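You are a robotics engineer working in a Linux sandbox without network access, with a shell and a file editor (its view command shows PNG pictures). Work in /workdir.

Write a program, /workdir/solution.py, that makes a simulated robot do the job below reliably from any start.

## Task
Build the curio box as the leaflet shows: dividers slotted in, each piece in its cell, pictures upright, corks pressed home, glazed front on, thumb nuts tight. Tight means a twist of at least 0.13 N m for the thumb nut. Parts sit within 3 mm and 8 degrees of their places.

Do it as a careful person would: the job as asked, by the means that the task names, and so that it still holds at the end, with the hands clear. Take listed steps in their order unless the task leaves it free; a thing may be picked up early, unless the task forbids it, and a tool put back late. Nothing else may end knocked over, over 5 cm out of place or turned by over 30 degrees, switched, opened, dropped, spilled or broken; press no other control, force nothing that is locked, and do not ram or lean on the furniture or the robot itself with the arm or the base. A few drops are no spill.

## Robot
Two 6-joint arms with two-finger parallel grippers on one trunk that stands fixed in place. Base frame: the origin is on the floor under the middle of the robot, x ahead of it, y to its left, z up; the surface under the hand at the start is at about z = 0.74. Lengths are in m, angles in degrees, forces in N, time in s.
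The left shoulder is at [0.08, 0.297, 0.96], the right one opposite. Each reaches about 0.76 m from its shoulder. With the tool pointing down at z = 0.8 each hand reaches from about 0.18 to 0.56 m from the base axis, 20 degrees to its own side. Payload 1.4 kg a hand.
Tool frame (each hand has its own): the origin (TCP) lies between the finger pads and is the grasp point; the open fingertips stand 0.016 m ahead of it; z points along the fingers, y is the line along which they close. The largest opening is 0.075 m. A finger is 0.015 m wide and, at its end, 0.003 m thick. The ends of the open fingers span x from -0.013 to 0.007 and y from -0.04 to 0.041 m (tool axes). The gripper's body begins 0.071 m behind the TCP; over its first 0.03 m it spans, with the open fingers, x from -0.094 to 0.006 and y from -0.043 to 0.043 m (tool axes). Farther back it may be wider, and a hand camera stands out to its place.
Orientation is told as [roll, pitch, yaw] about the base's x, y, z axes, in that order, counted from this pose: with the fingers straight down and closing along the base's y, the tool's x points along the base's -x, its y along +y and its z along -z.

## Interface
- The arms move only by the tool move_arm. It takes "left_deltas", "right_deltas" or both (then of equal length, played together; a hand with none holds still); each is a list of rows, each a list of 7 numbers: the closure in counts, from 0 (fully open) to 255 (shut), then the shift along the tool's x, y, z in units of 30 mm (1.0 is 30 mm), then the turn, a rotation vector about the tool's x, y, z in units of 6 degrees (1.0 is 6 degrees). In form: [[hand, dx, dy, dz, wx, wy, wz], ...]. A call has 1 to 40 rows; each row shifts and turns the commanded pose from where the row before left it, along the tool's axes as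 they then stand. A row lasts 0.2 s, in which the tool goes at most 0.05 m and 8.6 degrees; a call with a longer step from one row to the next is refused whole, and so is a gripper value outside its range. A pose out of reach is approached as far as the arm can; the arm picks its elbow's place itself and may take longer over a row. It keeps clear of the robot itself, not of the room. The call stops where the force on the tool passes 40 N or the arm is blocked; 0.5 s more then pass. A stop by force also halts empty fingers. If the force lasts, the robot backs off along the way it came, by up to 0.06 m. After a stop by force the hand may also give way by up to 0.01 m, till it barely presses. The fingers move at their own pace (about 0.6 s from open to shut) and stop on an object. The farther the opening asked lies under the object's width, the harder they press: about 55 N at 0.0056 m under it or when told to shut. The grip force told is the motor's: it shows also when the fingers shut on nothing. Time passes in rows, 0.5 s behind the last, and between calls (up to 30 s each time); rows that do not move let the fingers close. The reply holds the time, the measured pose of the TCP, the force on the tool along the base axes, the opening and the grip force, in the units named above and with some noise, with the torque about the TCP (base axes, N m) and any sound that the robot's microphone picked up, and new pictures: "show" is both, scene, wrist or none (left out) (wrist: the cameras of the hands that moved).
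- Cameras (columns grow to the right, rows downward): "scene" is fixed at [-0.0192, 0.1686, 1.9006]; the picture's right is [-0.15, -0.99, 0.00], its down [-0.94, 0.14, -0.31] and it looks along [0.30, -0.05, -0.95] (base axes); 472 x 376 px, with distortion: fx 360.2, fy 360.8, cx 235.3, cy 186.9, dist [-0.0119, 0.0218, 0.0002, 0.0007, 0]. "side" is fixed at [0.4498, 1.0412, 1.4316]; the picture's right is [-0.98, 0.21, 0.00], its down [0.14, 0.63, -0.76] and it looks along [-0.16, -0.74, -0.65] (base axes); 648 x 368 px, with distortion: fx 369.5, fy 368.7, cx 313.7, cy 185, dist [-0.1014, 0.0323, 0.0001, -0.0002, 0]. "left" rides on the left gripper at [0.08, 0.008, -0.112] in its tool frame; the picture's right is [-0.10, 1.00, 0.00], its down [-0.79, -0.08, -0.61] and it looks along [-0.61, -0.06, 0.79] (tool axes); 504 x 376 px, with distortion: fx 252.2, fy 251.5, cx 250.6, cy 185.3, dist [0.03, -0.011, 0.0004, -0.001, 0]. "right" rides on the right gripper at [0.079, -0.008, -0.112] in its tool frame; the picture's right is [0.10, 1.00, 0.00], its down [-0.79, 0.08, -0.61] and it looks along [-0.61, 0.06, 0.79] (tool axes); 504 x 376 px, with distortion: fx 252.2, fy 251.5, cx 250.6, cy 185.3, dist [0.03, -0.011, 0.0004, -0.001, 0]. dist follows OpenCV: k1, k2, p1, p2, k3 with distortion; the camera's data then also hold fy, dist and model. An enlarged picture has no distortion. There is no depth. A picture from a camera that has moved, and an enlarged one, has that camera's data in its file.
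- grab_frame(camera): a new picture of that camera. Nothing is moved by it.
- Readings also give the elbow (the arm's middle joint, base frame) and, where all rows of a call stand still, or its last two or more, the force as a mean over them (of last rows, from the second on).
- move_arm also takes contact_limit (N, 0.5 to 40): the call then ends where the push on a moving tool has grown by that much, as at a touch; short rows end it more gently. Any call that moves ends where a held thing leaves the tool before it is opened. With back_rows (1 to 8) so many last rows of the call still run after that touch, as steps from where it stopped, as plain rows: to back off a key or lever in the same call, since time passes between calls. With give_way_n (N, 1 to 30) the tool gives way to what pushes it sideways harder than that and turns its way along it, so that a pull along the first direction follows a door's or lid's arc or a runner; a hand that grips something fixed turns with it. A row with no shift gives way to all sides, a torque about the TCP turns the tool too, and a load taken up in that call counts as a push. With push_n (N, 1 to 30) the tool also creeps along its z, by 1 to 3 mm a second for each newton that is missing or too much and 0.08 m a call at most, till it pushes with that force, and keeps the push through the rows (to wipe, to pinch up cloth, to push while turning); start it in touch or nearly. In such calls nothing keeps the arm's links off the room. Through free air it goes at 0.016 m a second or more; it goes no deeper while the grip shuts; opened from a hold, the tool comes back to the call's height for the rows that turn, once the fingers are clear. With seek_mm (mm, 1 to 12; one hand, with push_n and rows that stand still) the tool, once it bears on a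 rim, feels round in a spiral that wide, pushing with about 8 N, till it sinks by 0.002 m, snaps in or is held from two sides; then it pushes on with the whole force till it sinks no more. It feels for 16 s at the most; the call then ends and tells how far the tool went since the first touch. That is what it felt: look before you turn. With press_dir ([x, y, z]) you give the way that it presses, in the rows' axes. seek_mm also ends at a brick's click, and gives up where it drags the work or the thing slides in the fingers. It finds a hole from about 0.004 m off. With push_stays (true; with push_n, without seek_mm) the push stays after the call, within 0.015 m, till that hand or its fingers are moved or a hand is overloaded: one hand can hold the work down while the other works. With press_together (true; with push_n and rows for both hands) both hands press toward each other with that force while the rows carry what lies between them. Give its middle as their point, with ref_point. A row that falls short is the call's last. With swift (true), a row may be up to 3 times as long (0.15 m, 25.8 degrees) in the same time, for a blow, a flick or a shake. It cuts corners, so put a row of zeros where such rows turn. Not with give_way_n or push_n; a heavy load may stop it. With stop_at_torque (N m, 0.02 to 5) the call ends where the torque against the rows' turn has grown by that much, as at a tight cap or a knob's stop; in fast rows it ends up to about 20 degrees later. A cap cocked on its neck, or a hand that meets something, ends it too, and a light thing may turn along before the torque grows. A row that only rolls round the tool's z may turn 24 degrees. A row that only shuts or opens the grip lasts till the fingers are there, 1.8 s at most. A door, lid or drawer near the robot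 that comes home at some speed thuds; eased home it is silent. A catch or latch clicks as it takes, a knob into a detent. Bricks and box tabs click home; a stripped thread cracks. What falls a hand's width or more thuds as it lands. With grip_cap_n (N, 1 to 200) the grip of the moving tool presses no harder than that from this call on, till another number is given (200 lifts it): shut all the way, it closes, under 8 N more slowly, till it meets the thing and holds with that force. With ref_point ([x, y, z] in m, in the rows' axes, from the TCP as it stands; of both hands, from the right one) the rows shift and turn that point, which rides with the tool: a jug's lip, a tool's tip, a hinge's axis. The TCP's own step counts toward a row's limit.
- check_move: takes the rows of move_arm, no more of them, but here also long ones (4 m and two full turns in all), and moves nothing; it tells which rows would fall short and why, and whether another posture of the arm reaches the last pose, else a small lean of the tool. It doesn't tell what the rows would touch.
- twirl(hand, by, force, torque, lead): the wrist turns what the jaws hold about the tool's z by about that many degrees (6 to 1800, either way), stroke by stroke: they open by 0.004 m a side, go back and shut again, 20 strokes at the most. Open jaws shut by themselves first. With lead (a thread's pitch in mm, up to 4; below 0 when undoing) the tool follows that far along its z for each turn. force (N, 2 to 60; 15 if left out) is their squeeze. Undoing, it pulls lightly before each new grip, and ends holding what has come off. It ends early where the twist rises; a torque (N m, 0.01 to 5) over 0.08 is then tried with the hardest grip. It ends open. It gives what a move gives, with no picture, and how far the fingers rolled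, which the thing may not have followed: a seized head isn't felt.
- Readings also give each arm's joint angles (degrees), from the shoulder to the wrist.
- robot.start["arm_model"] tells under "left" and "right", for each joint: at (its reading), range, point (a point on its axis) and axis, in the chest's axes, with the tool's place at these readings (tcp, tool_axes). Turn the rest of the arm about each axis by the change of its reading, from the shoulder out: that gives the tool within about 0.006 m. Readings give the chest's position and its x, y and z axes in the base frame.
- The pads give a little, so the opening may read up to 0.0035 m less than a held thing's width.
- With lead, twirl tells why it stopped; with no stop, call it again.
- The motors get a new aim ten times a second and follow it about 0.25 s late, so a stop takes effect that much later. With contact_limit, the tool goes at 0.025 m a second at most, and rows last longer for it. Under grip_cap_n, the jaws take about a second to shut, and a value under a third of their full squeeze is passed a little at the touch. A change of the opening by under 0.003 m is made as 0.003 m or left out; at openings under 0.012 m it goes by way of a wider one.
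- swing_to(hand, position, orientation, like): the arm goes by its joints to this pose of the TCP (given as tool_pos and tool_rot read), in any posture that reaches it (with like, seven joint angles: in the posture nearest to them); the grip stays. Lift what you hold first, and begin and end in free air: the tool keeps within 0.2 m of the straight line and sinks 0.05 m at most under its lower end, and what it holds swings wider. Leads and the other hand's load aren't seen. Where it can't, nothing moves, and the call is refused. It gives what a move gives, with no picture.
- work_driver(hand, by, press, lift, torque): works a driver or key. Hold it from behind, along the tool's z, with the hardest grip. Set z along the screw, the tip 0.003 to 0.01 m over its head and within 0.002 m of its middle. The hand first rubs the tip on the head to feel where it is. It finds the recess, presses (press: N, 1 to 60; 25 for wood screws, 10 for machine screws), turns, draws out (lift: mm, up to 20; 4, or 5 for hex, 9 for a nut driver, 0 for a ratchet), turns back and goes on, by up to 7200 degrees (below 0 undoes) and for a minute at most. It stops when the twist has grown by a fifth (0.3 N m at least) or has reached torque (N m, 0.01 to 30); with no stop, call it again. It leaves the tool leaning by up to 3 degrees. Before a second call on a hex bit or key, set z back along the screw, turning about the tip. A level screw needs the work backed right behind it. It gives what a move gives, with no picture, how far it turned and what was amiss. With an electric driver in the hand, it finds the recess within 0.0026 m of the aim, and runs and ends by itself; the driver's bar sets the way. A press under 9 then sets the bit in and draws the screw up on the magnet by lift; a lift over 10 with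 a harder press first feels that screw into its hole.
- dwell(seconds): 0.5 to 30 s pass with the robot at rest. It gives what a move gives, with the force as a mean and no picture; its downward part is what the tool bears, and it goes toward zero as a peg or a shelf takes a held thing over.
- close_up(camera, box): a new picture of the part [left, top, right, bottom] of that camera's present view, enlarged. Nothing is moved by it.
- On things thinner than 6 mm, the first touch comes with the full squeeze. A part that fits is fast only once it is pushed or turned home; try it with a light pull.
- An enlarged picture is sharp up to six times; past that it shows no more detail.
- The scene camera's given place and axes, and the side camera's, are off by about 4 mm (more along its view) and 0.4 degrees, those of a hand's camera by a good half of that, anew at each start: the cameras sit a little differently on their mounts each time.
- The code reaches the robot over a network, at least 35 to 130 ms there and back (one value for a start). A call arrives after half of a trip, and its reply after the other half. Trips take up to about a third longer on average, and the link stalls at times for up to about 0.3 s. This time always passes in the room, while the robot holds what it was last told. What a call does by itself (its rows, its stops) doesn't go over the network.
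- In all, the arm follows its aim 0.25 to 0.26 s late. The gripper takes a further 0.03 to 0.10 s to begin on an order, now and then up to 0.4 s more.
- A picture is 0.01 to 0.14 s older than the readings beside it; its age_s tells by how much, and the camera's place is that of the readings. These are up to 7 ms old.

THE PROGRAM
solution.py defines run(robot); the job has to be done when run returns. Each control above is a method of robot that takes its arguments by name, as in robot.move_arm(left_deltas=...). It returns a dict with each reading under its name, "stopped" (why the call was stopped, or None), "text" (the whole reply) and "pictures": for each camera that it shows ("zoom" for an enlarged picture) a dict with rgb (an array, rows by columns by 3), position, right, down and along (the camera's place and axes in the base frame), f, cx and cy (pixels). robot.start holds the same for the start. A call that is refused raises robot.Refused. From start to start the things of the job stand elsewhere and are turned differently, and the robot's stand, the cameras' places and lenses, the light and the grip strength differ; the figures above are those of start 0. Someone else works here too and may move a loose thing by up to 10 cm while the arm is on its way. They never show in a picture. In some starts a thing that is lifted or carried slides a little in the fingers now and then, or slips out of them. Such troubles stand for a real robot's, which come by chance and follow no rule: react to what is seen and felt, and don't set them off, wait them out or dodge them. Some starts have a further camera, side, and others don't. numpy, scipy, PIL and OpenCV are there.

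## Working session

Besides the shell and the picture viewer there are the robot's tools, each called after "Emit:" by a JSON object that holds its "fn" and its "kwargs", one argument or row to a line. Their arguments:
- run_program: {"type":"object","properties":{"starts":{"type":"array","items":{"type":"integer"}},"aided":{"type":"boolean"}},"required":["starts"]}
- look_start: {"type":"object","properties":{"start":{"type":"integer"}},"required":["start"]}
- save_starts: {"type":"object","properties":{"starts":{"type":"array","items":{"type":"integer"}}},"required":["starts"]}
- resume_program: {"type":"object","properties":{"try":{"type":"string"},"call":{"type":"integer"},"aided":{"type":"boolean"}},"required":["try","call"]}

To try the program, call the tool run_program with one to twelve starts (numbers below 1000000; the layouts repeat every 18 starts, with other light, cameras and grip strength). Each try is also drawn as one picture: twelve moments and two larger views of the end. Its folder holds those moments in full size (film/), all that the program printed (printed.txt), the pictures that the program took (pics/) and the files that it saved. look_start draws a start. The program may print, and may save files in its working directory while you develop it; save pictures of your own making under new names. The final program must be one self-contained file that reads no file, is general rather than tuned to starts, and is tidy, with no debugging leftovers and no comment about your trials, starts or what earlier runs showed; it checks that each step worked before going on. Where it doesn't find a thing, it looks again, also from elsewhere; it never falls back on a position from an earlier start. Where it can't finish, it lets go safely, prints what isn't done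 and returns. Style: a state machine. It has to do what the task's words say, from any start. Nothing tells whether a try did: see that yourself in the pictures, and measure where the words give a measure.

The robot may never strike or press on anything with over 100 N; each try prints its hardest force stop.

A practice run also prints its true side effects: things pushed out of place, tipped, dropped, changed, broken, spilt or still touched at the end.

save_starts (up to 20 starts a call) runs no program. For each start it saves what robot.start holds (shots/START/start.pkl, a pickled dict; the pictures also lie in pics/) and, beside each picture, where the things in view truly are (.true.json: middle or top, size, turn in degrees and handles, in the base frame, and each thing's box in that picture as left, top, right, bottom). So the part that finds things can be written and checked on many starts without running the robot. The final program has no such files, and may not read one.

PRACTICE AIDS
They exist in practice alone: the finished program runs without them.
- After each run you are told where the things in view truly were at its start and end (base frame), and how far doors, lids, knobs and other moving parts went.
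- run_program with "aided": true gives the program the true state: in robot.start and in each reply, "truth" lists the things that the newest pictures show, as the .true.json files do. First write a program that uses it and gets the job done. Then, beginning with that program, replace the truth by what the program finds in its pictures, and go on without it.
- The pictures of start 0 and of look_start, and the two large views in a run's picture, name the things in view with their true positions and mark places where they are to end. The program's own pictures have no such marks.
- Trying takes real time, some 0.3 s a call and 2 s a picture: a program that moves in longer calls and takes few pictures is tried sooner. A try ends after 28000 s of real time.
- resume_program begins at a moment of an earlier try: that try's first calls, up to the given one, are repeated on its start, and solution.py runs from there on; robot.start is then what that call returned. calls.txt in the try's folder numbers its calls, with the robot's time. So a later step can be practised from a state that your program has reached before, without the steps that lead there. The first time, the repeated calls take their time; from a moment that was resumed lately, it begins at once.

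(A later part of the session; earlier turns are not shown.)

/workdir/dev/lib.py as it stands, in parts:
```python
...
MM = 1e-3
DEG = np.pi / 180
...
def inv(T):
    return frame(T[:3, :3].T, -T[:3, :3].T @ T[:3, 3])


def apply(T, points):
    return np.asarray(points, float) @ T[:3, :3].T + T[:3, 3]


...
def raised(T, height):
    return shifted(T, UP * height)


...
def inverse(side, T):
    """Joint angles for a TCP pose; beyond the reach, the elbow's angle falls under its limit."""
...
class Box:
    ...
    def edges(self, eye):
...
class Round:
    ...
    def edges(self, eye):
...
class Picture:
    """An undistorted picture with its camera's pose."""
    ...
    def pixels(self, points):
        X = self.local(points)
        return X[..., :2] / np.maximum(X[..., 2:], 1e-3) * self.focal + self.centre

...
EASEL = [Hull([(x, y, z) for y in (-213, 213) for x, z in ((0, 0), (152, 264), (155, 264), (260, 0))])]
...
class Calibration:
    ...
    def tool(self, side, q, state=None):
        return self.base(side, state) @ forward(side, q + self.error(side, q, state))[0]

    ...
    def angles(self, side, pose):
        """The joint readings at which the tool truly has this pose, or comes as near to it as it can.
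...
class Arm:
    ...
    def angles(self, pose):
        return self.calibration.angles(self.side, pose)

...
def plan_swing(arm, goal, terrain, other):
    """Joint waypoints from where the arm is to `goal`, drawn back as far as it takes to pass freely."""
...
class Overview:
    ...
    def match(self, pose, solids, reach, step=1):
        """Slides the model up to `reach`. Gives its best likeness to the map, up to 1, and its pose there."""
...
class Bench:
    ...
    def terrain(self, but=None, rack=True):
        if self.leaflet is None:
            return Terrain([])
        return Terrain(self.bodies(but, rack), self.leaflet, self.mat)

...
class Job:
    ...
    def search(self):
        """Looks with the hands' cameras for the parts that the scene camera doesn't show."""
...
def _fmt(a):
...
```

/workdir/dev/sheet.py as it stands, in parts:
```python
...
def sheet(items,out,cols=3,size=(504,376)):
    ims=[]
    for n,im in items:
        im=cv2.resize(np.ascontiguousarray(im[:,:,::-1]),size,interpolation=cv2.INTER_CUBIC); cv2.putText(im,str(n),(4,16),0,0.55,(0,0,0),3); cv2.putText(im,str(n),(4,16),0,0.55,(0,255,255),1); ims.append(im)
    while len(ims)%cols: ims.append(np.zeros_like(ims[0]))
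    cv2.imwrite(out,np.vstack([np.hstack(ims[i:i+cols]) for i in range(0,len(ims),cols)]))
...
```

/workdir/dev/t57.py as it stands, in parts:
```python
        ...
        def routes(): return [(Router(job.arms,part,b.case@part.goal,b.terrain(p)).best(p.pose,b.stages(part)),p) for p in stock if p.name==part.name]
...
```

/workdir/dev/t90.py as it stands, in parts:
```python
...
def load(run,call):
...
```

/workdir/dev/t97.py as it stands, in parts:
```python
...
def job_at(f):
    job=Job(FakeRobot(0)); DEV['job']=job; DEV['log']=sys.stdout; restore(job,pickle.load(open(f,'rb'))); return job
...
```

View /workdir/v/a.png

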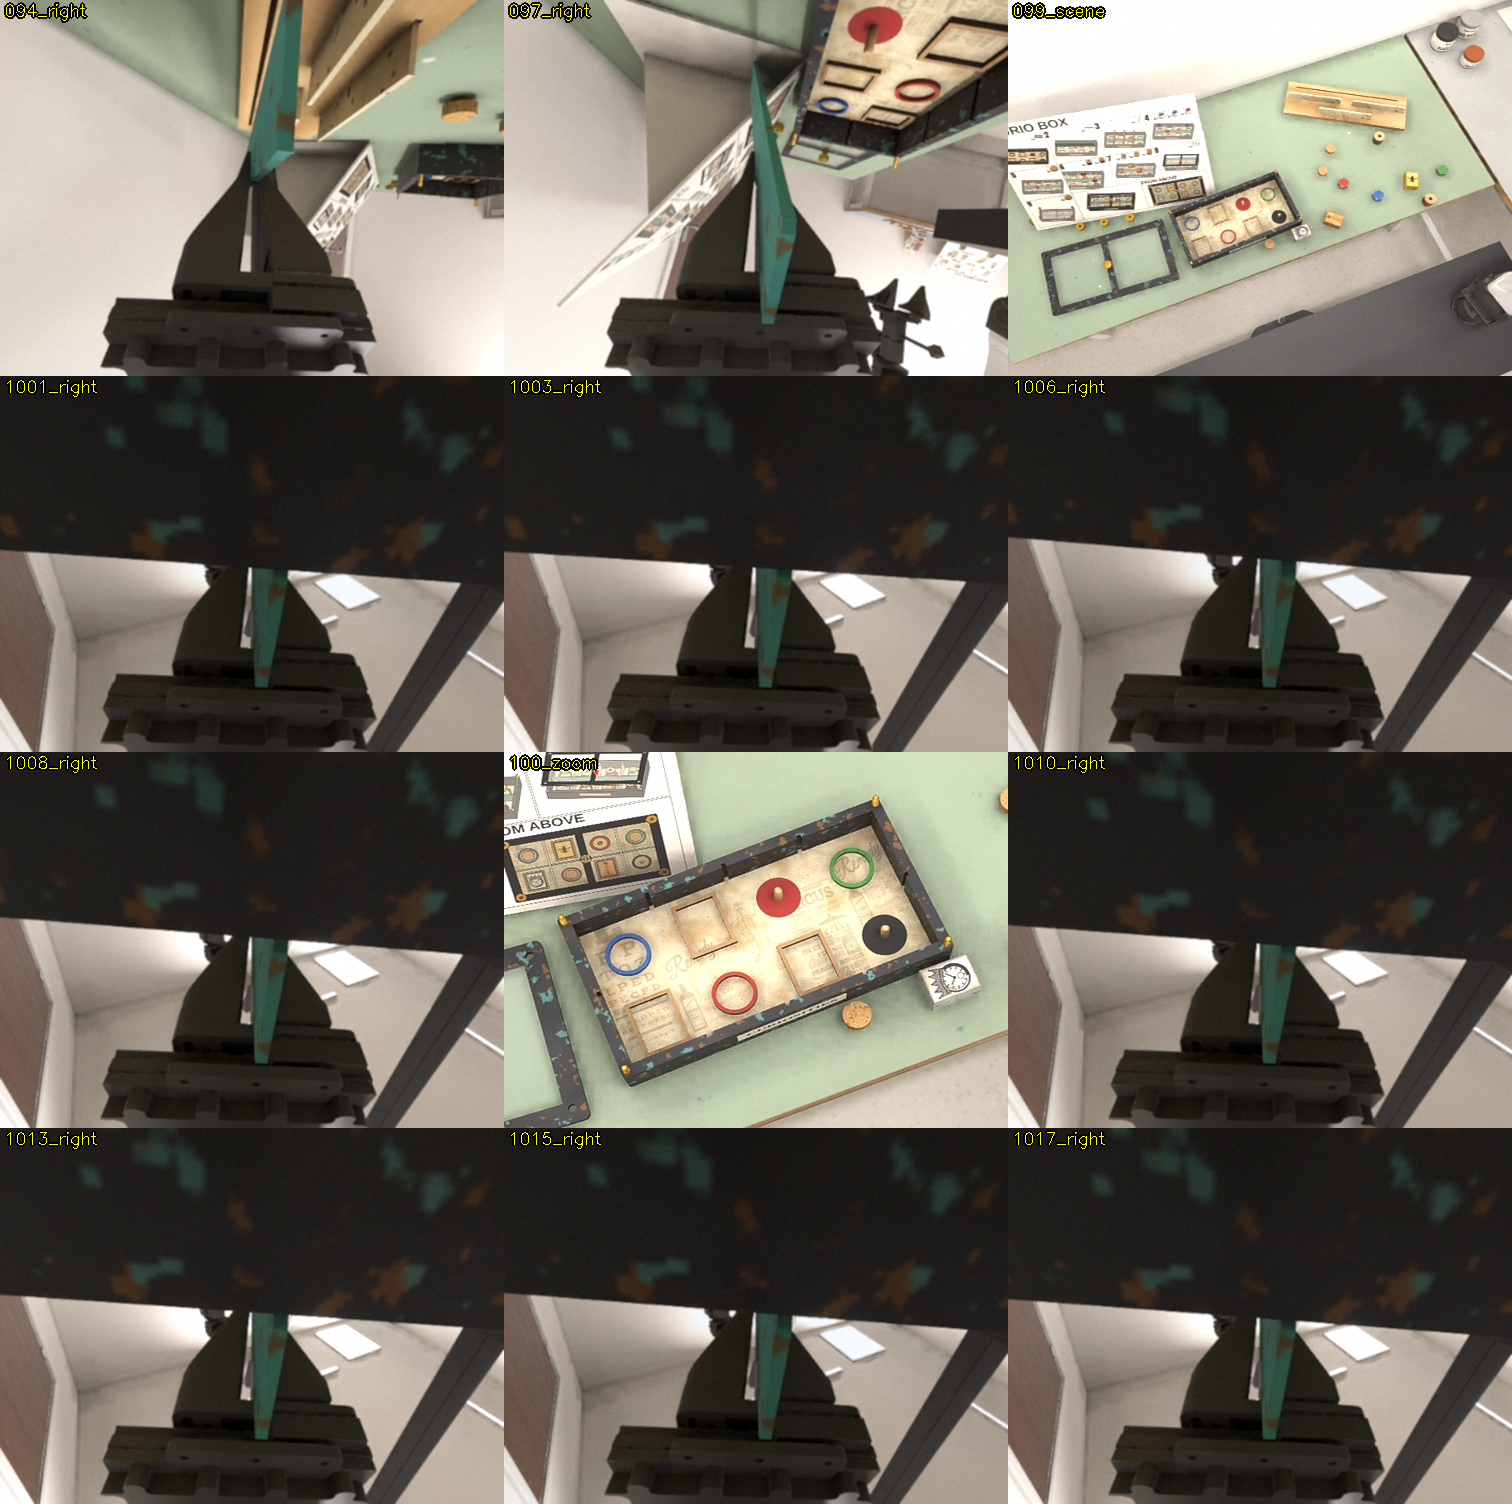

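```bash
cd /workdir/dev && cat t97.py | head -40; ls ../runs/054_start2007/ck | head -14; cat > t100.py <<'EOF'
from t97 import *
import lib
from lib import *
for ck in ('0077_insert','0079_recover','0082_insert','0094_recover'):
    job=job_at(f'/workdir/runs/054_start2007/ck/{ck}.pkl'); arm=job.arms[1]
    print(ck,'q',arm.q/DEG,'cmd',inverse('right',arm.command)/DEG)
    if 'insert' in ck:
        part,route=job.part,job.route
        goal=raised(route.end, max(0.065, part.entry - part.goal[2, 3] + 0.04)) @ inv(job.held)
        q=arm.angles(goal); print(' goal q',q/DEG, lib._fmt(goal))
        w=plan_swing(arm,q,job.bench.terrain(),job.arms[0]); print(' way',[x/DEG for x in w])
        L=job.bench.leaflet; print(' leaflet',lib._fmt(L))
        a=arm.q
        for b in w:
            for s in np.linspace(0,1,9):
                qq=a+(b-a)*s; P=apply(inv(L)@arm.calibration.tool('right',qq),arm.load)/MM
                k=P[:,1].argmax(); print('   ',qq/DEG,'tip',P[k],'minz',P[:,2].min())
            a=b
EOF
python3 t100.py
```

```text
from tools import *
def job_at(f):
    job=Job(FakeRobot(0)); DEV['job']=job; DEV['log']=sys.stdout; restore(job,pickle.load(open(f,'rb'))); return job
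def cals(n=24):
    return [pickle.load(open(sorted(glob.glob(r+'/ck/*_choose.pkl'))[0],'rb'))['cal'] for r in sorted(glob.glob('/workdir/runs/05[01]_start*'))][:n]
if __name__=='__main__':
    job=job_at('/workdir/runs/051_start58/ck/1030_approach.pkl'); b=job.bench; part=job.part; arm=job.arms[1]; T=b.terrain(part); E=Terrain([])
    print(part.pose[:2,3]/MM, b.rack[:2,3]/MM, yaw_of(b.rack)/DEG, b.leaflet[:2,3]/MM)
    ahead=bearing('right',part.pose[:3,3])
    def reach(lean,roll,terrain,z=.026):
        axes=pointing(ahead,lean*DEG)@rot_z(roll*DEG)
        for r in np.arange(.79,.68,-.001):
            tip=np.r_[(SHOULDER['right']+toward(ahead)*r)[:2],TABLE_Z+z]; tool=frame(axes,tip-axes@[0,0,.016])
            q=inverse('right',tool)
            if (q>JOINT_LOW).all() and (terrain is None or (arm.slack(arm.angles(tool))>3*DEG and (terrain==1 or strain(arm,tool,0,terrain,.03)<np.inf))): return round(r/MM)
    for lean in (58,63,68,72,75): print(lean,[(roll,reach(lean,roll,None),reach(lean,roll,1),reach(lean,roll,T)) for roll in (-90,90,60,-60)])
    for c in cals(): job.calibration.__dict__.update(c); print([reach(l,90,1) for l in (63,68,72)],end=' ')
0000_survey.pkl
0013_calibrate.pkl
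0046_choose.pkl
0047_approach.pkl
0050_shift.pkl
0065_choose.pkl
0066_approach.pkl
0069_grip.pkl
0077_insert.pkl
0079_recover.pkl
0082_insert.pkl
0094_recover.pkl
0100_insert.pkl
0234_recover.pkl
0077_insert q [-15.9  69.8  34.6  54.7 -45.5 -67.1] cmd [-15.9  70.6  32.2  56.2 -45.4 -67.5]
 goal q [ 26.4  40.   86.5  23.1 -41.6 -48.7] [476.7 2.2 855.3 | -96.2 100.6 43.0]
 way [array([-15.9,  45.8,  45.4,  64.3, -45.5, -67.1]), array([ 26.4,  40. ,  86.5,  23.1, -41.6, -48.7])]
 leaflet [595.9 99.6 740.0 | 0.0 0.0 0.8]
    [-15.9  69.8  34.6  54.7 -45.5 -67.1] tip [ 129.1 -325.1   87.8] minz 63.08543359574989
    [-15.9  66.8  35.9  55.9 -45.5 -67.1] tip [ 125.8 -324.   108.7] minz 83.99469767841333
    [-15.9  63.8  37.3  57.1 -45.5 -67.1] tip [ 121.8 -322.7  129.4] minz 104.12075709686053
    [-15.9  60.8  38.6  58.3 -45.5 -67.1] tip [ 116.8 -321.1  149.7] minz 123.93788200293965
    [-15.9  57.8  40.   59.5 -45.5 -67.1] tip [ 111.1 -319.3  169.7] minz 143.40593382204136
    [-15.9  54.8  41.3  60.7 -45.5 -67.1] tip [ 104.6 -317.2  189.3] minz 162.48571084994424
    [-15.9  51.8  42.7  61.9 -45.5 -67.1] tip [  97.3 -314.9  208.4] minz 181.1390465295059
    [-15.9  48.8  44.   63.1 -45.5 -67.1] tip [  89.2 -312.4  227.1] minz 199.3289057148441
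    [-15.9  45.8  45.4  64.3 -45.5 -67.1] tip [  80.5 -309.6  245.3] minz 217.0194785827031
    [-15.9  45.8  45.4  64.3 -45.5 -67.1] tip [  80.5 -309.6  245.3] minz 217.0194785827031
    [-10.7  45.1  50.5  59.2 -45.  -64.8] tip [  77.2 -256.5  227.9] minz 200.1147363342533
    [ -5.4  44.3  55.6  54.  -44.5 -62.5] tip [  67.7 -203.2  210.3] minz 182.97064298714275
    [ -0.1  43.6  60.8  48.9 -44.  -60.2] tip [  52.1 -150.7  192.5] minz 165.71124495668965
    [  5.2  42.9  65.9  43.7 -43.5 -57.9] tip [ 30.4 -99.6 174.8] minz 148.46026227625367
    [ 10.5  42.1  71.   38.6 -43.  -55.6] tip [  2.8 -51.  157.3] minz 131.34126104404655
    [ 15.8  41.4  76.2  33.4 -42.5 -53.3] tip [-30.5  -5.4 140. ] minz 114.47727963501816
    [ 21.1  40.7  81.3  28.2 -42.1 -51. ] tip [-69.   36.3 123.1] minz 97.99020066481344
    [ 26.4  40.   86.5  23.1 -41.6 -48.7] tip [-112.1   73.4  106.8] minz 81.99999989583436
0079_recover q [ 24.4  39.1  85.2  17.  -36.  -49.6] cmd [ 26.4  40.   86.5  23.1 -41.6 -48.7]
0082_insert q [-80.1   4.8  94.5  71.8  -0.1  -0.2] cmd [-80.   5.  94.  72.   0.  -0.]
 goal q [ 29.5  35.9  93.2  21.5 -42.3 -50.4] [439.3 13.9 855.3 | -100.7 97.2 45.0]
 way [array([-80.1,  -7.2,  99.9,  76.6,  -0.1,  -0.2]), array([ 29.5,  35.9,  93.2,  21.5, -42.3, -50.4])]
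 leaflet [595.9 99.6 740.0 | 0.0 0.0 0.8]
    [-80.1   4.8  94.5  71.8  -0.1  -0.2] tip [-510.  -579.3  292.8] minz 125.24603479781193
    [-80.1   3.3  95.2  72.4  -0.1  -0.2] tip [-511.  -573.   296.5] minz 129.72559752759233
    [-80.1   1.8  95.8  73.   -0.1  -0.2] tip [-512.1 -566.7  300. ] minz 134.02469894534514
    [-80.1   0.3  96.5  73.6  -0.1  -0.2] tip [-513.2 -560.3  303.4] minz 138.14234928562556
    [-80.1  -1.2  97.2  74.2  -0.1  -0.2] tip [-514.3 -553.8  306.5] minz 142.07768740846214
    [-80.1  -2.7  97.9  74.8  -0.1  -0.2] tip [-515.3 -547.3  309.5] minz 145.8299811292595
    [-80.1  -4.2  98.5  75.4  -0.1  -0.2] tip [-516.4 -540.7  312.2] minz 149.39862746171968
    [-80.1  -5.7  99.2  76.   -0.1  -0.2] tip [-517.5 -534.2  314.8] minz 152.78315277555475
    [-80.1  -7.2  99.9  76.6  -0.1  -0.2] tip [-518.6 -527.5  317.2] minz 155.98321287130904
    [-80.1  -7.2  99.9  76.6  -0.1  -0.2] tip [-518.6 -527.5  317.2] minz 155.98321287130904
    [-66.4  -1.8  99.1  69.8  -5.4  -6.5] tip [-473.7 -554.3  295.6] minz 145.55115975442112
    [-52.7   3.5  98.2  62.9 -10.7 -12.8] tip [-415.1 -566.   270.8] minz 135.97877073814297
    [-39.    8.9  97.4  56.  -15.9 -19.1] tip [-347.  -557.1  241.3] minz 126.97467988660476
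    [-25.3  14.3  96.6  49.1 -21.2 -25.3] tip [ -41.9 -484.3  119. ] minz 118.25736006665998
    [-11.6  19.7  95.7  42.2 -26.5 -31.6] tip [   5.1 -341.   132.7] minz 109.57757985036115
    [  2.1  25.1  94.9  35.3 -31.7 -37.9] tip [  -4.3 -186.4  124.7] minz 100.73289687150236
    [ 15.8  30.5  94.   28.4 -37.  -44.1] tip [-61.8 -39.1 116.1] minz 91.5734846434791
    [ 29.5  35.9  93.2  21.5 -42.3 -50.4] tip [-159.9   85.7  106.8] minz 81.99999989770836
0094_recover q [ 32.7  36.1 100.8  -0.9 -38.4 -48.2] cmd [ 32.7  36.1 100.8  -0.9 -38.4 -48.2]
```

```bash
cd /workdir/dev && cat > t101.py <<'EOF'
import re,glob,numpy as np
rows=[]
for f in sorted(glob.glob('/workdir/runs/04[5-9]_start*/log.txt')+glob.glob('/workdir/runs/05*_start*/log.txt')):
    L=open(f).read().split('\n'); routes=[]
    for i,l in enumerate(L):
        if l.startswith('== choose'): routes=[]
        if l.startswith('  route') and 'None' not in l: routes.append(l)
        m=re.match(r'== insert (long divider|short divider|glazed front) call (\d+)',l)
        if m:
            for k in L[i+1:i+8]:
                if k.startswith('  large'):
                    v=[float(x) for x in re.findall(r'-?\d+\.?\d*',k)]
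                    r=min(routes,key=lambda r: float(re.search(r'\((\S+)',r).group(1))) if routes else ''
                    rows.append((f.split('/')[3],m.group(1),m.group(2),v,r[r.find('('):])); break
print(len(rows))
for r in rows:
    v=r[3]
    if abs(v[6])>2.5 or v[0]<0.6 or abs(v[2])>4 or abs(v[4])>4: print(*r)
print('long:',[(r[4].split()[3],r[4].split()[4],r[3][6]) for r in rows if r[1]=='long divider' and r[4]])
EOF
python3 t101.py
```

```text
194
050_start57 long divider 81 [0.94, 288.0, 4.4, 0.2, -1.6, 0.1, -0.7, -0.1] (8.06 insert right 48.00 -8.17 4.00 [450.6 36.5])
050_start57 short divider 162 [0.31, 137.0, -1.2, -0.4, -0.4, 0.0, 11.6, -0.1] (5.09 insert right 30.00 -38.00 0.00 [458.9 100.0])
050_start57 short divider 313 [0.33, 98.0, -1.7, 1.0, 2.3, -0.2, 3.9, 0.1] (5.09 insert right 30.00 -38.00 0.00 [458.9 100.0])
050_start57 short divider 392 [0.38, 104.0, 0.0, -0.2, 0.8, 0.1, -0.1, -0.0] (5.09 insert right 30.00 -38.00 0.00 [458.9 100.0])
050_start57 short divider 463 [0.46, 103.0, 3.0, -0.3, -1.1, 0.2, 4.1, -0.0] (5.09 insert right 30.00 -38.00 0.00 [458.9 100.0])
050_start57 short divider 550 [0.35, 106.0, -0.6, -0.1, 0.5, -0.2, 0.1, -0.0] (5.09 insert right 30.00 -38.00 0.00 [458.9 100.0])
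050_start57 short divider 629 [0.45, 133.0, -2.9, 0.0, 10.2, -0.0, 12.7, -0.0] (5.09 insert right 30.00 -38.00 0.00 [458.9 100.0])
050_start58 short divider 388 [0.82, 156.0, -5.1, -0.2, 7.0, -0.1, 0.1, -0.0] (7.47 insert right 48.00 40.67 0.00 [521.8 70.8])
050_start59 short divider 142 [0.95, 88.0, -4.1, 0.1, 6.5, 0.1, 0.4, -0.0] (6.98 insert right 48.00 40.67 0.00 [497.1 157.6])
050_start60 short divider 253 [0.9, 228.0, -0.7, 0.1, 4.6, 0.2, 0.4, -0.0] (5.78 insert right 40.00 -25.43 -0.00 [347.8 150.5])
050_start61 short divider 287 [0.93, 148.0, -6.5, 0.0, 8.5, -0.4, 0.4, 0.0] (14.72 stage right 48.00 40.67 -0.00 [471.3 153.1])
050_start61 short divider 448 [0.86, 148.0, -4.8, -0.1, 7.0, -0.5, 0.5, 0.0] (8.18 insert right 48.00 40.67 -0.00 [471.3 153.1])
050_start64 short divider 273 [0.94, 209.0, -4.2, 0.0, 2.0, -0.2, 0.3, -0.2] (4.03 insert right 20.00 -28.74 0.00 [370.9 33.3])
050_start66 short divider 148 [0.9, 96.0, -5.7, -0.4, 3.5, -0.0, 0.1, -0.1] (12.17 stage right 30.00 38.00 0.00 [476.4 68.4])
050_start66 short divider 292 [0.96, 166.0, -1.4, -0.3, 2.3, -0.5, 2.8, -0.2] (6.54 insert right 40.00 39.57 0.00 [479.7 132.3])
050_start66 short divider 358 [0.97, 92.0, -5.1, -0.5, 7.2, 0.2, 0.0, -0.0] (7.34 insert right 48.00 40.67 0.00 [476.4 68.4])
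050_start69 short divider 143 [0.89, 94.0, 5.5, -0.1, -3.8, -0.4, -0.4, -0.1] (7.31 insert right 40.00 -39.57 0.00 [424.9 142.2])
050_start69 short divider 205 [0.88, 106.0, 5.8, -0.1, -0.9, -0.2, -0.3, 0.0] (4.72 insert right 20.00 -36.26 0.00 [415.7 78.9])
051_start54 short divider 284 [0.96, 215.0, -4.4, -0.0, 2.1, -0.2, 0.3, 0.1] (7.10 insert right 40.00 -25.43 0.00 [332.7 172.4])
051_start57 long divider 82 [0.89, 262.0, 6.7, 0.3, -7.3, -0.1, -0.7, 0.1] (7.52 insert right 40.00 -39.32 4.00 [451.3 35.8])
051_start57 short divider 327 [0.92, 106.0, 1.6, 0.3, -5.3, -0.1, -0.6, -0.1] (6.08 insert right 48.00 -40.67 0.00 [443.0 -27.6])
051_start58 long divider 90 [0.81, 366.0, 8.2, 0.1, 4.2, 0.1, 6.3, 0.0] (6.47 insert right 48.00 40.42 0.00 [520.8 134.6])
051_start58 short divider 407 [0.91, 165.0, -5.5, -0.0, 4.7, 0.1, 0.2, -0.1] (7.69 insert right 40.00 39.57 -4.00 [522.3 70.6])
051_start69 long divider 64 [0.81, 304.0, 7.0, -0.1, -3.7, -0.4, -0.6, -0.1] (7.03 insert right 20.00 -3.76 4.00 [415.4 79.2])
051_start69 short divider 142 [0.91, 100.0, 4.1, -0.1, -4.4, -0.3, -0.6, -0.1] (7.30 insert right 40.00 -39.57 0.00 [424.6 142.5])
051_start69 short divider 200 [0.93, 96.0, 6.7, -0.1, -3.0, -0.5, -0.3, -0.1] (4.71 insert right 20.00 -36.26 0.00 [415.4 79.2])
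051_start74 long divider 64 [0.91, 341.0, 2.2, 0.1, -4.2, -0.2, 0.3, 0.3] (7.07 insert right 40.00 7.07 -4.00 [400.1 146.0])
051_start80 short divider 128 [0.92, 93.0, -4.4, -0.0, 3.6, -0.1, 0.2, -0.1] (6.79 insert right 40.00 39.57 0.00 [458.2 156.8])
051_start80 short divider 190 [0.97, 99.0, -7.0, -0.0, 2.1, -0.1, 0.2, -0.0] (5.10 insert right 20.00 36.26 0.00 [458.5 92.8])
051_start88 long divider 79 [0.71, 292.0, 2.3, 1.5, -5.3, 1.2, -0.4, 0.3] (8.80 insert right 48.00 -40.42 4.00 [485.0 24.6])
051_start88 short divider 138 [0.95, 124.0, 6.1, 0.1, -4.4, -0.1, -0.9, -0.1] (4.60 insert right 30.00 -38.00 -0.00 [478.6 88.3])
051_start88 short divider 333 [0.96, 121.0, 2.1, 0.0, -5.6, -0.1, -0.7, -0.1] (6.20 insert right 48.00 -40.67 0.00 [491.3 -39.1])
051_start89 short divider 247 [0.95, 182.0, 3.9, 0.2, -5.0, -0.3, -0.6, 0.0] (5.61 insert right 40.00 -39.57 0.00 [477.7 126.4])
051_start89 short divider 332 [0.89, 176.0, 10.6, 0.2, -4.6, 0.1, -0.3, 0.0] (4.58 insert right 20.00 -36.26 -0.00 [478.3 62.4])
054_start1998 short divider 278 [0.9, 208.0, -7.1, -0.2, 3.8, -0.0, 0.6, -0.1] (7.15 insert right 40.00 -25.43 0.00 [331.4 172.7])
054_start2001 long divider 81 [0.92, 283.0, 4.2, 0.0, -4.6, 0.1, -0.5, -0.1] (7.25 insert right 40.00 -39.32 4.00 [451.6 36.8])
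054_start2001 short divider 281 [0.83, 118.0, 3.8, 0.2, -5.3, 0.3, 1.0, -0.0] (5.93 insert right 48.00 -40.67 0.00 [443.6 -26.7])
054_start2003 long divider 83 [0.97, 263.0, -0.4, -0.1, 0.8, -0.0, 2.7, -0.1] (8.20 insert right 48.00 40.42 -4.00 [496.5 92.8])
054_start2003 short divider 154 [0.92, 97.0, -4.2, 0.0, 4.7, -0.3, 0.2, -0.1] (6.90 insert right 48.00 40.67 0.00 [497.0 156.8])
054_start2004 short divider 262 [0.91, 222.0, -5.0, 0.2, 2.3, 0.0, 0.5, -0.1] (5.84 insert right 40.00 -25.43 0.00 [348.0 148.7])
054_start2005 short divider 163 [0.85, 123.0, 5.0, 0.2, -5.5, 0.1, -0.1, -0.0] (14.19 stage right 48.00 40.67 -0.00 [472.0 153.4])
054_start2005 short divider 290 [0.98, 170.0, -4.6, 0.0, 3.3, -0.2, 0.6, -0.0] (14.88 stage right 48.00 40.67 0.00 [472.0 153.4])
054_start2007 long divider 82 [0.4, 333.0, 1.8, 0.3, -2.1, 0.2, -0.3, 0.1] (9.41 insert right 48.00 40.42 -4.00 [478.6 42.6])
054_start2007 long divider 100 [0.31, 464.0, 18.5, 2.6, 22.8, -0.8, 9.7, 0.1] (9.41 insert right 48.00 40.42 -4.00 [478.6 42.6])
054_start2007 long divider 295 [0.98, 173.0, 4.1, 0.1, -0.8, -0.4, 0.3, 0.0] (9.41 insert right 48.00 40.42 -4.00 [478.6 42.6])
054_start2007 long divider 721 [0.66, 372.0, 4.7, -0.0, -1.0, -0.5, -0.3, -0.1] (9.41 insert right 48.00 40.42 -4.00 [478.6 42.6])
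054_start2010 long divider 81 [0.95, 189.0, -1.3, 0.1, -4.1, -0.0, 0.4, 0.0] (11.74 insert right 48.00 72.67 -4.00 [482.7 133.4])
054_start2014 short divider 271 [0.92, 104.0, 5.9, 0.0, -9.8, 0.0, -0.9, -0.0] (6.45 insert right 48.00 -40.67 0.00 [493.5 -40.1])
long: [('30.00', '5.50', 0.2), ('40.00', '7.07', 0.0), ('48.00', '-8.17', -0.7), ('48.00', '40.42', 0.2), ('48.00', '40.42', 0.3), ('40.00', '7.07', 0.2), ('48.00', '40.42', 0.1), ('20.00', '3.76', 0.1), ('48.00', '40.42', 0.3), ('20.00', '3.76', 0.1), ('48.00', '8.17', 0.2), ('20.00', '-3.76', -0.5), ('30.00', '5.50', 0.1), ('40.00', '7.07', 0.0), ('40.00', '-39.32', -0.7), ('48.00', '40.42', 6.3), ('20.00', '3.76', 0.2), ('20.00', '-3.76', -0.6), ('48.00', '40.42', 0.2), ('40.00', '7.07', 0.3), ('30.00', '5.50', 0.1), ('48.00', '40.42', 0.3), ('48.00', '-40.42', -0.4), ('40.00', '-7.07', -0.6), ('40.00', '7.07', 0.2), ('48.00', '40.42', 0.1), ('40.00', '7.07', 0.1), ('40.00', '-39.32', -0.5), ('48.00', '72.67', 0.1), ('48.00', '40.42', 2.7), ('40.00', '7.07', 0.1), ('48.00', '40.42', 0.3), ('48.00', '40.42', -0.3), ('48.00', '40.42', 9.7), ('48.00', '40.42', 0.7), ('48.00', '40.42', 0.3), ('48.00', '40.42', 0.4), ('48.00', '40.42', 0.6), ('48.00', '40.42', 0.1), ('48.00', '40.42', 0.4), ('48.00', '40.42', 0.6), ('48.00', '40.42', 0.4), ('48.00', '40.42', -0.3), ('48.00', '40.42', 0.1), ('48.00', '40.42', 0.6), ('48.00', '40.42', 0.5), ('48.00', '40.42', 0.4), ('48.00', '40.42', 0.2), ('48.00', '40.42', 0.2), ('48.00', '40.42', 0.0), ('48.00', '40.42', 0.3), ('48.00', '40.42', 0.6), ('48.00', '72.67', 0.4), ('48.00', '-40.42', -0.7), ('48.00', '40.42', 0.4)]
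```

```bash
cd /workdir/dev && grep -n -e "^LEAFLET" -e "^EASEL" -A3 ../src/p3_models.py; cat ../runs/054_start2007/pics/094_right.json | head -c 600; echo; sed -n 1,40p ../src/p2_vision.py; cat > t102.py <<'EOF'
from t97 import *
import lib, json
from lib import *
from sheet import sheet
R='/workdir/runs/054_start2007'
def pic(name):
    d=json.load(open(f'{R}/pics/{name}.json')); d['rgb']=cv2.imread(f'{R}/pics/{name}.png')[...,::-1].copy(); return Picture(d)
def draw(p,bodies):
    im=np.ascontiguousarray(p.rgb).copy()
    for pose,solids in bodies:
        for s in solids:
            P=apply(pose,s.edges(None)[0]); ok=apply(inv(p.pose),P)[:,2]>.01
            for u in p.pixels(P[ok]):
                if np.abs(u).max()<2000: cv2.circle(im,(int(u[0]),int(u[1])),1,(255,0,0),-1)
    return im
items=[]
job=job_at(R+'/ck/0077_insert.pkl'); arm=job.arms[1]; L=job.bench.leaflet
p=pic('094_right'); p.pose=arm.camera; items.append(('094',draw(p,[(L,EASEL),(arm.pose@job.held,job.part.solids)])))
p=pic('000_side'); items.append(('side',draw(p,[(L,EASEL)])))
job=job_at(R+'/ck/0079_recover.pkl'); arm=job.arms[1]
p=pic('097_right'); p.pose=arm.camera; items.append(('097',draw(p,[(L,EASEL),(arm.pose@job.held,job.part.solids)])))
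p=pic('102_right'); items.append(('102',p.rgb))
sheet(items,'/workdir/v/a.png',cols=2)
EOF
python3 t102.py
```

```text
111:EASEL = [Hull([(x, y, z) for y in (-213, 213) for x, z in ((0, 0), (152, 264), (155, 264), (260, 0))])]
112:LEAFLET = [Hull([(x, y, z) for y in (-210, 210) for x, z in ((0, 0), (152, 264), (160, 0), (155, 264))],
113-                (206, 198, 186), 8 * MM)]
{"position": [0.5785, -0.493, 0.8516], "right": [-0.8742, 0.4642, -0.1421], "down": [-0.0957, 0.1222, 0.9879], "along": [0.4759, 0.8773, -0.0624], "f": 252.2, "cx": 250.6, "cy": 185.3, "fy": 251.5, "dist": [0.03, -0.011, 0.0004, -0.001, 0], "model": "radial", "age_s": 0.035}


# ---------------------------------------------------------------------------------------------
# Solids, pictures and the fitting of models to edges

UNKNOWN = (np.nan,) * 3


class Box:
    """An upright box with the colours of its top and its sides; `step` spaces its edge points."""

    def __init__(self, low, high, top, side, step=6 * MM):
        self.low, self.high = np.minimum(low, high) * MM, np.maximum(low, high) * MM
        self.top, self.side, self.step = top, side, step
        self.outline = None

    def hit(self, origin, rays):
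        a, b = (self.low - origin) / rays, (self.high - origin) / rays
        near = np.minimum(a, b)
        depth = near.max(1)
        return np.where((depth < np.maximum(a, b).min(1)) & (depth > 0), depth, np.inf), near.argmax(1) == 2

    def edges(self, eye):
        if self.outline is None:
            points, ways = [np.zeros((0, 3))], [np.zeros((0, 3))]
            for k in range(3):
                i, j = (k + 1) % 3, (k + 2) % 3
                count = int(round((self.high[k] - self.low[k]) / self.step))
                for a, b in itertools.product((self.low, self.high), repeat=2) if count > 1 else ():
                    line = np.empty((count, 3))
                    line[:, k] = self.low[k] + (self.high[k] - self.low[k]) * (np.arange(count) + 0.5) / count
                    line[:, i], line[:, j] = a[i], b[j]
                    points.append(line)
                    ways.append(np.tile(np.eye(3)[k], (count, 1)))
            self.outline = np.vstack(points), np.vstack(ways)
        return self.outline

    def corners(self):
        return np.array(list(itertools.product(*zip(self.low, self.high))))
```

View /workdir/v/a.png

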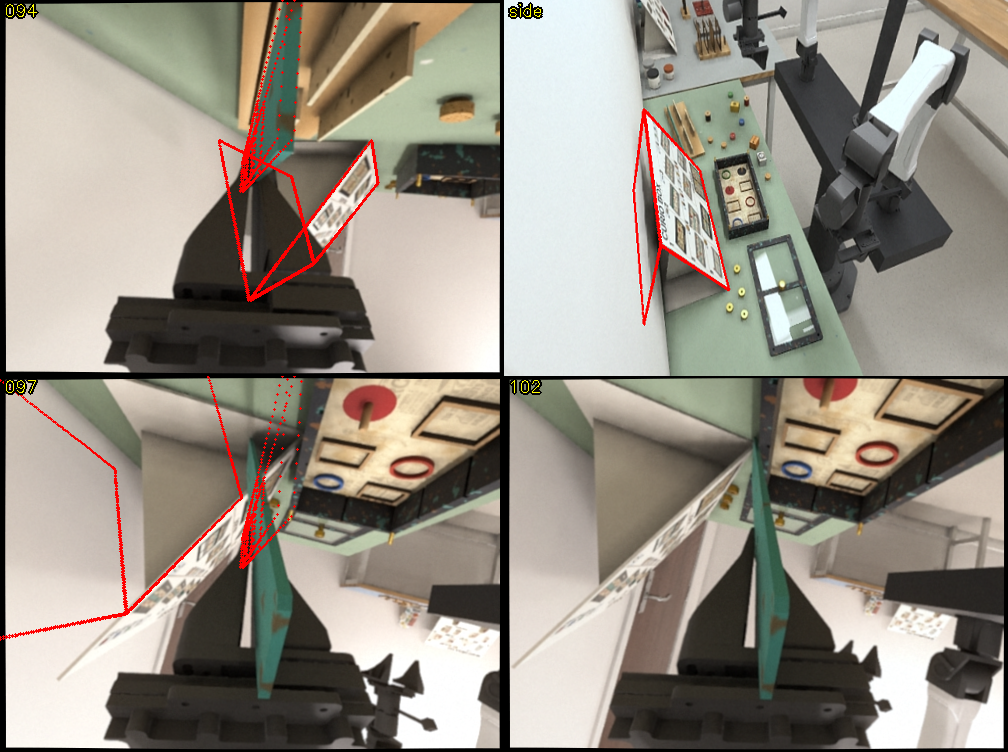

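```bash
cd /workdir && grep -v -e kept -e "head pan" runs/054_start2005/log.txt | awk '/== choose thumb nut/{f=1} f' > /tmp/a.txt; grep -n -e "^==" -e TROUBLE -e TEXT /tmp/a.txt | head -40 | cut -c1-200; n=$(grep -n "isn't seen" /tmp/a.txt | head -1 | cut -d: -f1); sed -n "$((n-42)),$((n+40))p" /tmp/a.txt | cut -c1-250
```

```text
1:== choose thumb nut call 1421 t 1421 cpu 123 mem 258
5:== approach thumb nut call 1422 t 1421 cpu 124 mem 258
10:== grip thumb nut call 1426 t 1426 cpu 124 mem 258
15:== insert thumb nut call 1438 t 1436 cpu 124 mem 258
32:== start_nut thumb nut call 1470 t 1474 cpu 131 mem 258
60:TROUBLE thumb nut it isn't seen on its stud
61:== recover thumb nut call 1733 t 1824 cpu 142 mem 258
62:== survey thumb nut call 1735 t 1831 cpu 142 mem 258
65:== search thumb nut call 1751 t 1831 cpu 144 mem 260
76:== choose thumb nut call 1769 t 1873 cpu 146 mem 260
79:== approach thumb nut call 1770 t 1873 cpu 154 mem 260
84:== grip thumb nut call 1775 t 1891 cpu 154 mem 260
89:== insert thumb nut call 1788 t 1902 cpu 154 mem 260
125:TROUBLE thumb nut it doesn't go in
126:== recover thumb nut call 1863 t 1994 cpu 175 mem 260
128:== put_down thumb nut call 1867 t 2000 cpu 176 mem 260
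130:== choose thumb nut call 1877 t 2013 cpu 177 mem 260
133:== approach thumb nut call 1878 t 2013 cpu 177 mem 260
138:== grip thumb nut call 1882 t 2016 cpu 177 mem 260
143:== insert thumb nut call 1893 t 2025 cpu 177 mem 260
189:TROUBLE thumb nut it doesn't go in
190:== recover thumb nut call 1988 t 2146 cpu 206 mem 260
192:== put_down thumb nut call 1992 t 2152 cpu 208 mem 260
194:== choose thumb nut call 2002 t 2165 cpu 208 mem 260
197:== approach thumb nut call 2003 t 2165 cpu 209 mem 260
202:== grip thumb nut call 2007 t 2168 cpu 209 mem 260
207:== insert thumb nut call 2018 t 2177 cpu 209 mem 260
252:TROUBLE thumb nut it doesn't go in
253:== recover thumb nut call 2111 t 2294 cpu 237 mem 260
255:== put_down thumb nut call 2115 t 2300 cpu 239 mem 260
257:== choose thumb nut call 2125 t 2314 cpu 239 mem 260
260:== approach thumb nut call 2126 t 2314 cpu 239 mem 260
265:== grip thumb nut call 2130 t 2318 cpu 240 mem 260
270:== insert thumb nut call 2140 t 2327 cpu 240 mem 260
328:TROUBLE thumb nut it doesn't go in
329:== recover thumb nut call 2259 t 2471 cpu 268 mem 260
331:== put_down thumb nut call 2263 t 2477 cpu 269 mem 260
333:== choose thumb nut call 2273 t 2491 cpu 269 mem 260
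336:== approach thumb nut call 2274 t 2491 cpu 270 mem 260
341:== grip thumb nut call 2278 t 2495 cpu 270 mem 260
  look [-3.9 2.1 67.6 | -0.2 0.4 -0.5] (0.61 488) [-1.7 0.8 0.2]
  look [-3.4 0.2 17.8 | 0.4 0.2 -0.3] (0.58 474) [1.1 -2.7 -0.3]
  look [0.8 0.8 6.8 | -0.1 -0.1 0.0] (0.58 411) [1.9 -2.2 0.6]
  look [0.9 0.6 9.4 | -0.1 0.1 0.4] (0.59 426) [7.5 -6.0 -0.5]
  look [-0.6 -0.3 8.2 | 0.0 -0.2 -0.0] (0.57 424) [1.0 -1.0 0.5]
  look [0.6 -1.1 10.9 | -0.1 0.1 0.2] (0.58 429) [0.7 -0.7 0.7]
  look [-0.2 0.3 6.7 | 0.0 0.2 0.0] (0.57 413) [-1.1 1.0 0.6]
  look [-0.8 0.1 2.8 | -0.1 0.2 0.0] (0.54 390) [1.9 -2.2 2.4]
  look [1.0 -0.5 3.0 | -0.3 0.1 0.2] (0.54 386) [7.2 -5.7 0.9]
  look [-0.7 -1.4 9.5 | -0.1 0.1 -0.0] (0.59 427) [-0.7 1.4 0.9]
  look [-1.3 0.2 7.6 | 0.0 0.1 -0.0] (0.59 426) [1.0 -1.5 0.3]
  look [-0.4 0.0 6.9 | 0.0 -0.0 -0.2] (0.57 415) [1.9 -1.9 -0.3]
  look [-0.6 -1.5 1.5 | -0.2 0.0 -0.2] (0.50 387) [-2.4 2.7 0.0]
  look [-0.1 -1.9 -1.3 | -0.3 -0.1 0.0] (0.52 369) [0.0 -2.0 1.9]
== start_nut thumb nut call 1470 t 1474 cpu 131 mem 258
  stroke 0.75 160.00 [4.0 -0.4 2.2 | 0.8 0.1 -0.7]
  twists [6.0 7.0] [2.8 -1.3 -0.8] 18.70
  nut 52.74 51.49 0.86 [1.1 0.7 -1.3 | 0.0 0.0 -0.0] tool [-3.4 -0.3 -1.2 | -0.3 0.3 -0.0] (0.56 381)
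  twists [5.0 4.0] [-7.3 0.3 0.3] 18.50
  nut 51.76 50.96 0.79 [1.0 0.6 -0.8 | 0.0 0.0 -0.0] tool [-2.6 -0.4 -1.5 | -0.2 0.4 0.1] (0.55 373)
  twists [7.0 1.0] [-4.5 -0.4 -0.7] 18.50
  nut 51.01 50.88 0.69 [0.9 0.4 -0.1 | 0.0 0.0 0.0] tool [-0.9 -1.4 -1.7 | 0.2 0.0 -0.6] (0.54 367)
  twists [6.0 5.0] [-6.3 0.5 0.3] 18.70
  nut 50.59 50.28 0.69 [0.4 0.1 -0.3 | -0.0 0.0 0.0] tool [0.5 0.2 -0.8 | -0.2 -0.1 -0.3] (0.50 366)
  twists [5.0 5.0] [-4.4 -0.4 0.0] 18.50
  nut 50.08 49.99 0.86 [1.1 0.4 -0.1 | -0.0 0.0 -0.0] tool [0.2 0.5 0.1 | 0.0 -0.0 -0.1] (0.53 367)
  twists [4.0 3.0] [-4.8 0.2 -0.2] 18.20
  nut 49.68 48.65 0.72 [0.6 0.7 -1.0 | 0.0 0.0 -0.0] tool [0.6 -0.5 -0.2 | -0.1 0.0 -0.2] (0.53 359)
  twists [4.0 0.0 3.0 -1.0 3.0 8.0 7.0 8.0 0.0 4.0 8.0 9.0 7.0 9.0 5.0 9.0 6.0 6.0 3.0 4.0 10.0 5.0 -2.0 3.0 -1.0 3.0] [-4.0 0.1 0.0] 18.50
  nut 48.81 49.17 0.75 [0.8 0.6 0.4 | 0.0 0.0 0.0] tool [-0.9 0.5 -0.0 | -0.1 0.0 -0.0] (0.51 362)
  twists [1.0 2.0 4.0 -1.0 3.0 11.0 8.0 7.0 7.0 5.0 6.0 9.0 6.0 8.0 2.0 7.0 7.0 6.0 8.0 5.0 6.0 3.0 1.0 5.0 3.0 0.0] [4.5 -1.7 -0.8] 18.70
  nut 48.63 48.84 0.69 [-0.0 -0.4 0.2 | 0.0 -0.0 -0.0] tool [1.7 1.8 -1.0 | 0.1 -0.1 -0.0] (0.47 348)
  twists [7.0 4.0 3.0 3.0 5.0 3.0 4.0 7.0 6.0 7.0 9.0 6.0 5.0 10.0 6.0 3.0 7.0 10.0 4.0 10.0 12.0 5.0 3.0 4.0 -1.0 1.0] [-0.9 -1.6 0.3] 18.20
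  nut 48.38 48.46 0.49 [-1.2 -1.8 0.1 | 0.0 0.0 -0.0] tool [0.6 2.4 -1.5 | 0.2 -0.1 0.0] (0.49 354)
  twists [0.0 4.0 2.0 2.0 4.0 4.0 5.0 10.0 4.0 6.0 11.0 4.0 6.0 4.0 4.0 6.0 3.0 1.0 0.0 2.0 3.0 4.0 -3.0 0.0 3.0 2.0] [-4.6 -0.2 0.1] 18.50
  nut 48.07 47.26 0.21 [0.4 0.8 -0.8 | -0.0 -0.0 -0.0] tool [-0.5 2.5 1.0 | 0.4 -0.3 0.1] (0.42 371)
  twists [-3.0 -2.0 4.0 8.0 5.0 8.0 2.0 3.0 10.0 -2.0 4.0 4.0 -2.0 6.0 2.0 6.0 2.0 7.0 2.0 8.0 5.0 6.0 5.0 5.0 3.0 0.0] [-5.2 -1.5 -0.1] 18.20
  nut 47.90 47.00 0.24 [0.3 0.4 -0.9 | -0.0 0.0 -0.0] tool [-0.9 0.4 -0.4 | 0.1 -0.3 -0.5] (0.42 360)
  twists [9.0 7.0 3.0 9.0 7.0 9.0 10.0 8.0 6.0 10.0 6.0 6.0 8.0 3.0 5.0 9.0 5.0 6.0 5.0 3.0 6.0 3.0 5.0 6.0 7.0 4.0] [-4.7 -1.8 -1.2] 18.20
  nut 47.90 46.20 0.30 [0.0 -0.0 -1.7 | -0.0 -0.0 0.0] tool [-1.9 2.5 0.4 | 0.4 -0.2 0.2] (0.37 377)
  twists [0.0 0.0 2.0 4.0 0.0 4.0 10.0 9.0 9.0 5.0 5.0 7.0 7.0 5.0 5.0 5.0 6.0 2.0 7.0 1.0 5.0 3.0 2.0 2.0 -3.0 2.0] [-4.2 -1.2 -1.8] 18.70
  nut 47.90 46.94 0.27 [-0.8 -1.7 -1.0 | -0.0 0.0 0.0] tool [0.1 1.6 0.2 | -0.4 -0.1 0.3] (0.40 361)
TROUBLE thumb nut it isn't seen on its stud
== recover thumb nut call 1733 t 1824 cpu 142 mem 258
== survey thumb nut call 1735 t 1831 cpu 142 mem 258
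find_case 0.78 0.82 [0.5 -1.8 0.0 | 0.0 0.0 -0.0] [0.3 -6.0 0.0 | 0.0 0.0 -2.0]
assign 2 (thumb nut) [1.0 1.0 1.0]
== search thumb nut call 1751 t 1831 cpu 144 mem 260
  search [711.0 523.5 752.0] 10
assign 0 (thumb nut) [0.6]
  search [552.0 340.5 752.0] 10
assign 0 (thumb nut) [0.6]
  search [551.3 142.5 752.0] 4
assign 0 (thumb nut) [0.6]
  search [442.5 375.0 752.0] 2
assign 0 (thumb nut) [0.6]
  search [562.5 -120.0 752.0] 2
assign 0 (thumb nut) [0.6]
== choose thumb nut call 1769 t 1873 cpu 146 mem 260
  route [666.0 532.5] (6.66 drag left 45.00 4.72 -37.76 [632.9 543.9])
  route [613.5 513.0] (7.43 insert left 48.00 -7.90 0.00 [520.9 77.7])
== approach thumb nut call 1770 t 1873 cpu 154 mem 260
  locate thumb nut ((thumb nut 1.05 [0.0 1.5]))
  hover 0.93 100 [1.6 -0.2 -0.4 | 0.0 0.0 -0.0]
  hover 0.93 100 [1.7 1.3 -0.4 | 0.0 0.0 -0.0]
  close 0.77 98 [-1.4 0.5 0.6 | 0.0 -0.0 0.0]
== grip thumb nut call 1775 t 1891 cpu 154 mem 260
  at grip [1.0 -0.5 0.6 | 0.1 0.2 -0.1] [-2.5 -2.0 -0.3]
  shut 19.00 33.20 [0.9 0.1 0.9 | -0.0 -0.0 0.0] [0.5 -0.3 0.0]
  held 0.95 64 [0.0 0.1 -0.1 | -0.2 -0.0 0.2] ideal [-0.9 0.1 -1.0 | -0.2 -0.0 0.2]
  held 0.92 64 [0.1 -0.0 0.2 | -0.0 0.0 0.0] ideal [-0.8 0.1 -0.8 | -0.2 -0.0 0.2]
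== insert thumb nut call 1788 t 1902 cpu 154 mem 260
  over [-0.9 -1.3 1.1 | 0.1 -0.1 -0.4] (0.55 421)
  in hand 0.95 [-0.2 -0.0 -0.0 | -0.0 0.1 0.0]
  look [-2.6 6.0 68.4 | 0.1 0.3 -0.2] (0.56 422) [-1.9 2.4 -0.9]
  look [-6.3 4.0 22.3 | 0.0 0.1 -0.1] (0.57 415) [-0.9 -0.3 0.1]
  look [1.3 0.1 10.0 | -0.5 -0.2 0.3] (0.49 370) [-5.4 4.0 0.2]
  look [0.3 0.1 8.5 | -0.0 -0.1 -0.1] (0.47 360) [-4.6 4.5 0.1]
  look [0.3 -0.1 6.1 | -0.0 -0.1 -0.2] (0.43 348) [-1.3 -1.1 3.8]
  look [0.7 -0.8 6.1 | -0.2 -0.2 -0.2] (0.42 340) [0.3 -1.3 3.0]
  look [0.2 -0.3 8.0 | 0.0 -0.2 0.1] (0.46 347) [4.0 -3.4 -0.7]
  look [-0.8 1.1 6.9 | 0.4 0.1 -0.1] (0.46 354) [-5.7 7.4 -1.7]
  look [-0.9 -0.1 9.4 | -0.1 0.3 -0.0] (0.50 372) [-0.3 0.1 0.4]
```

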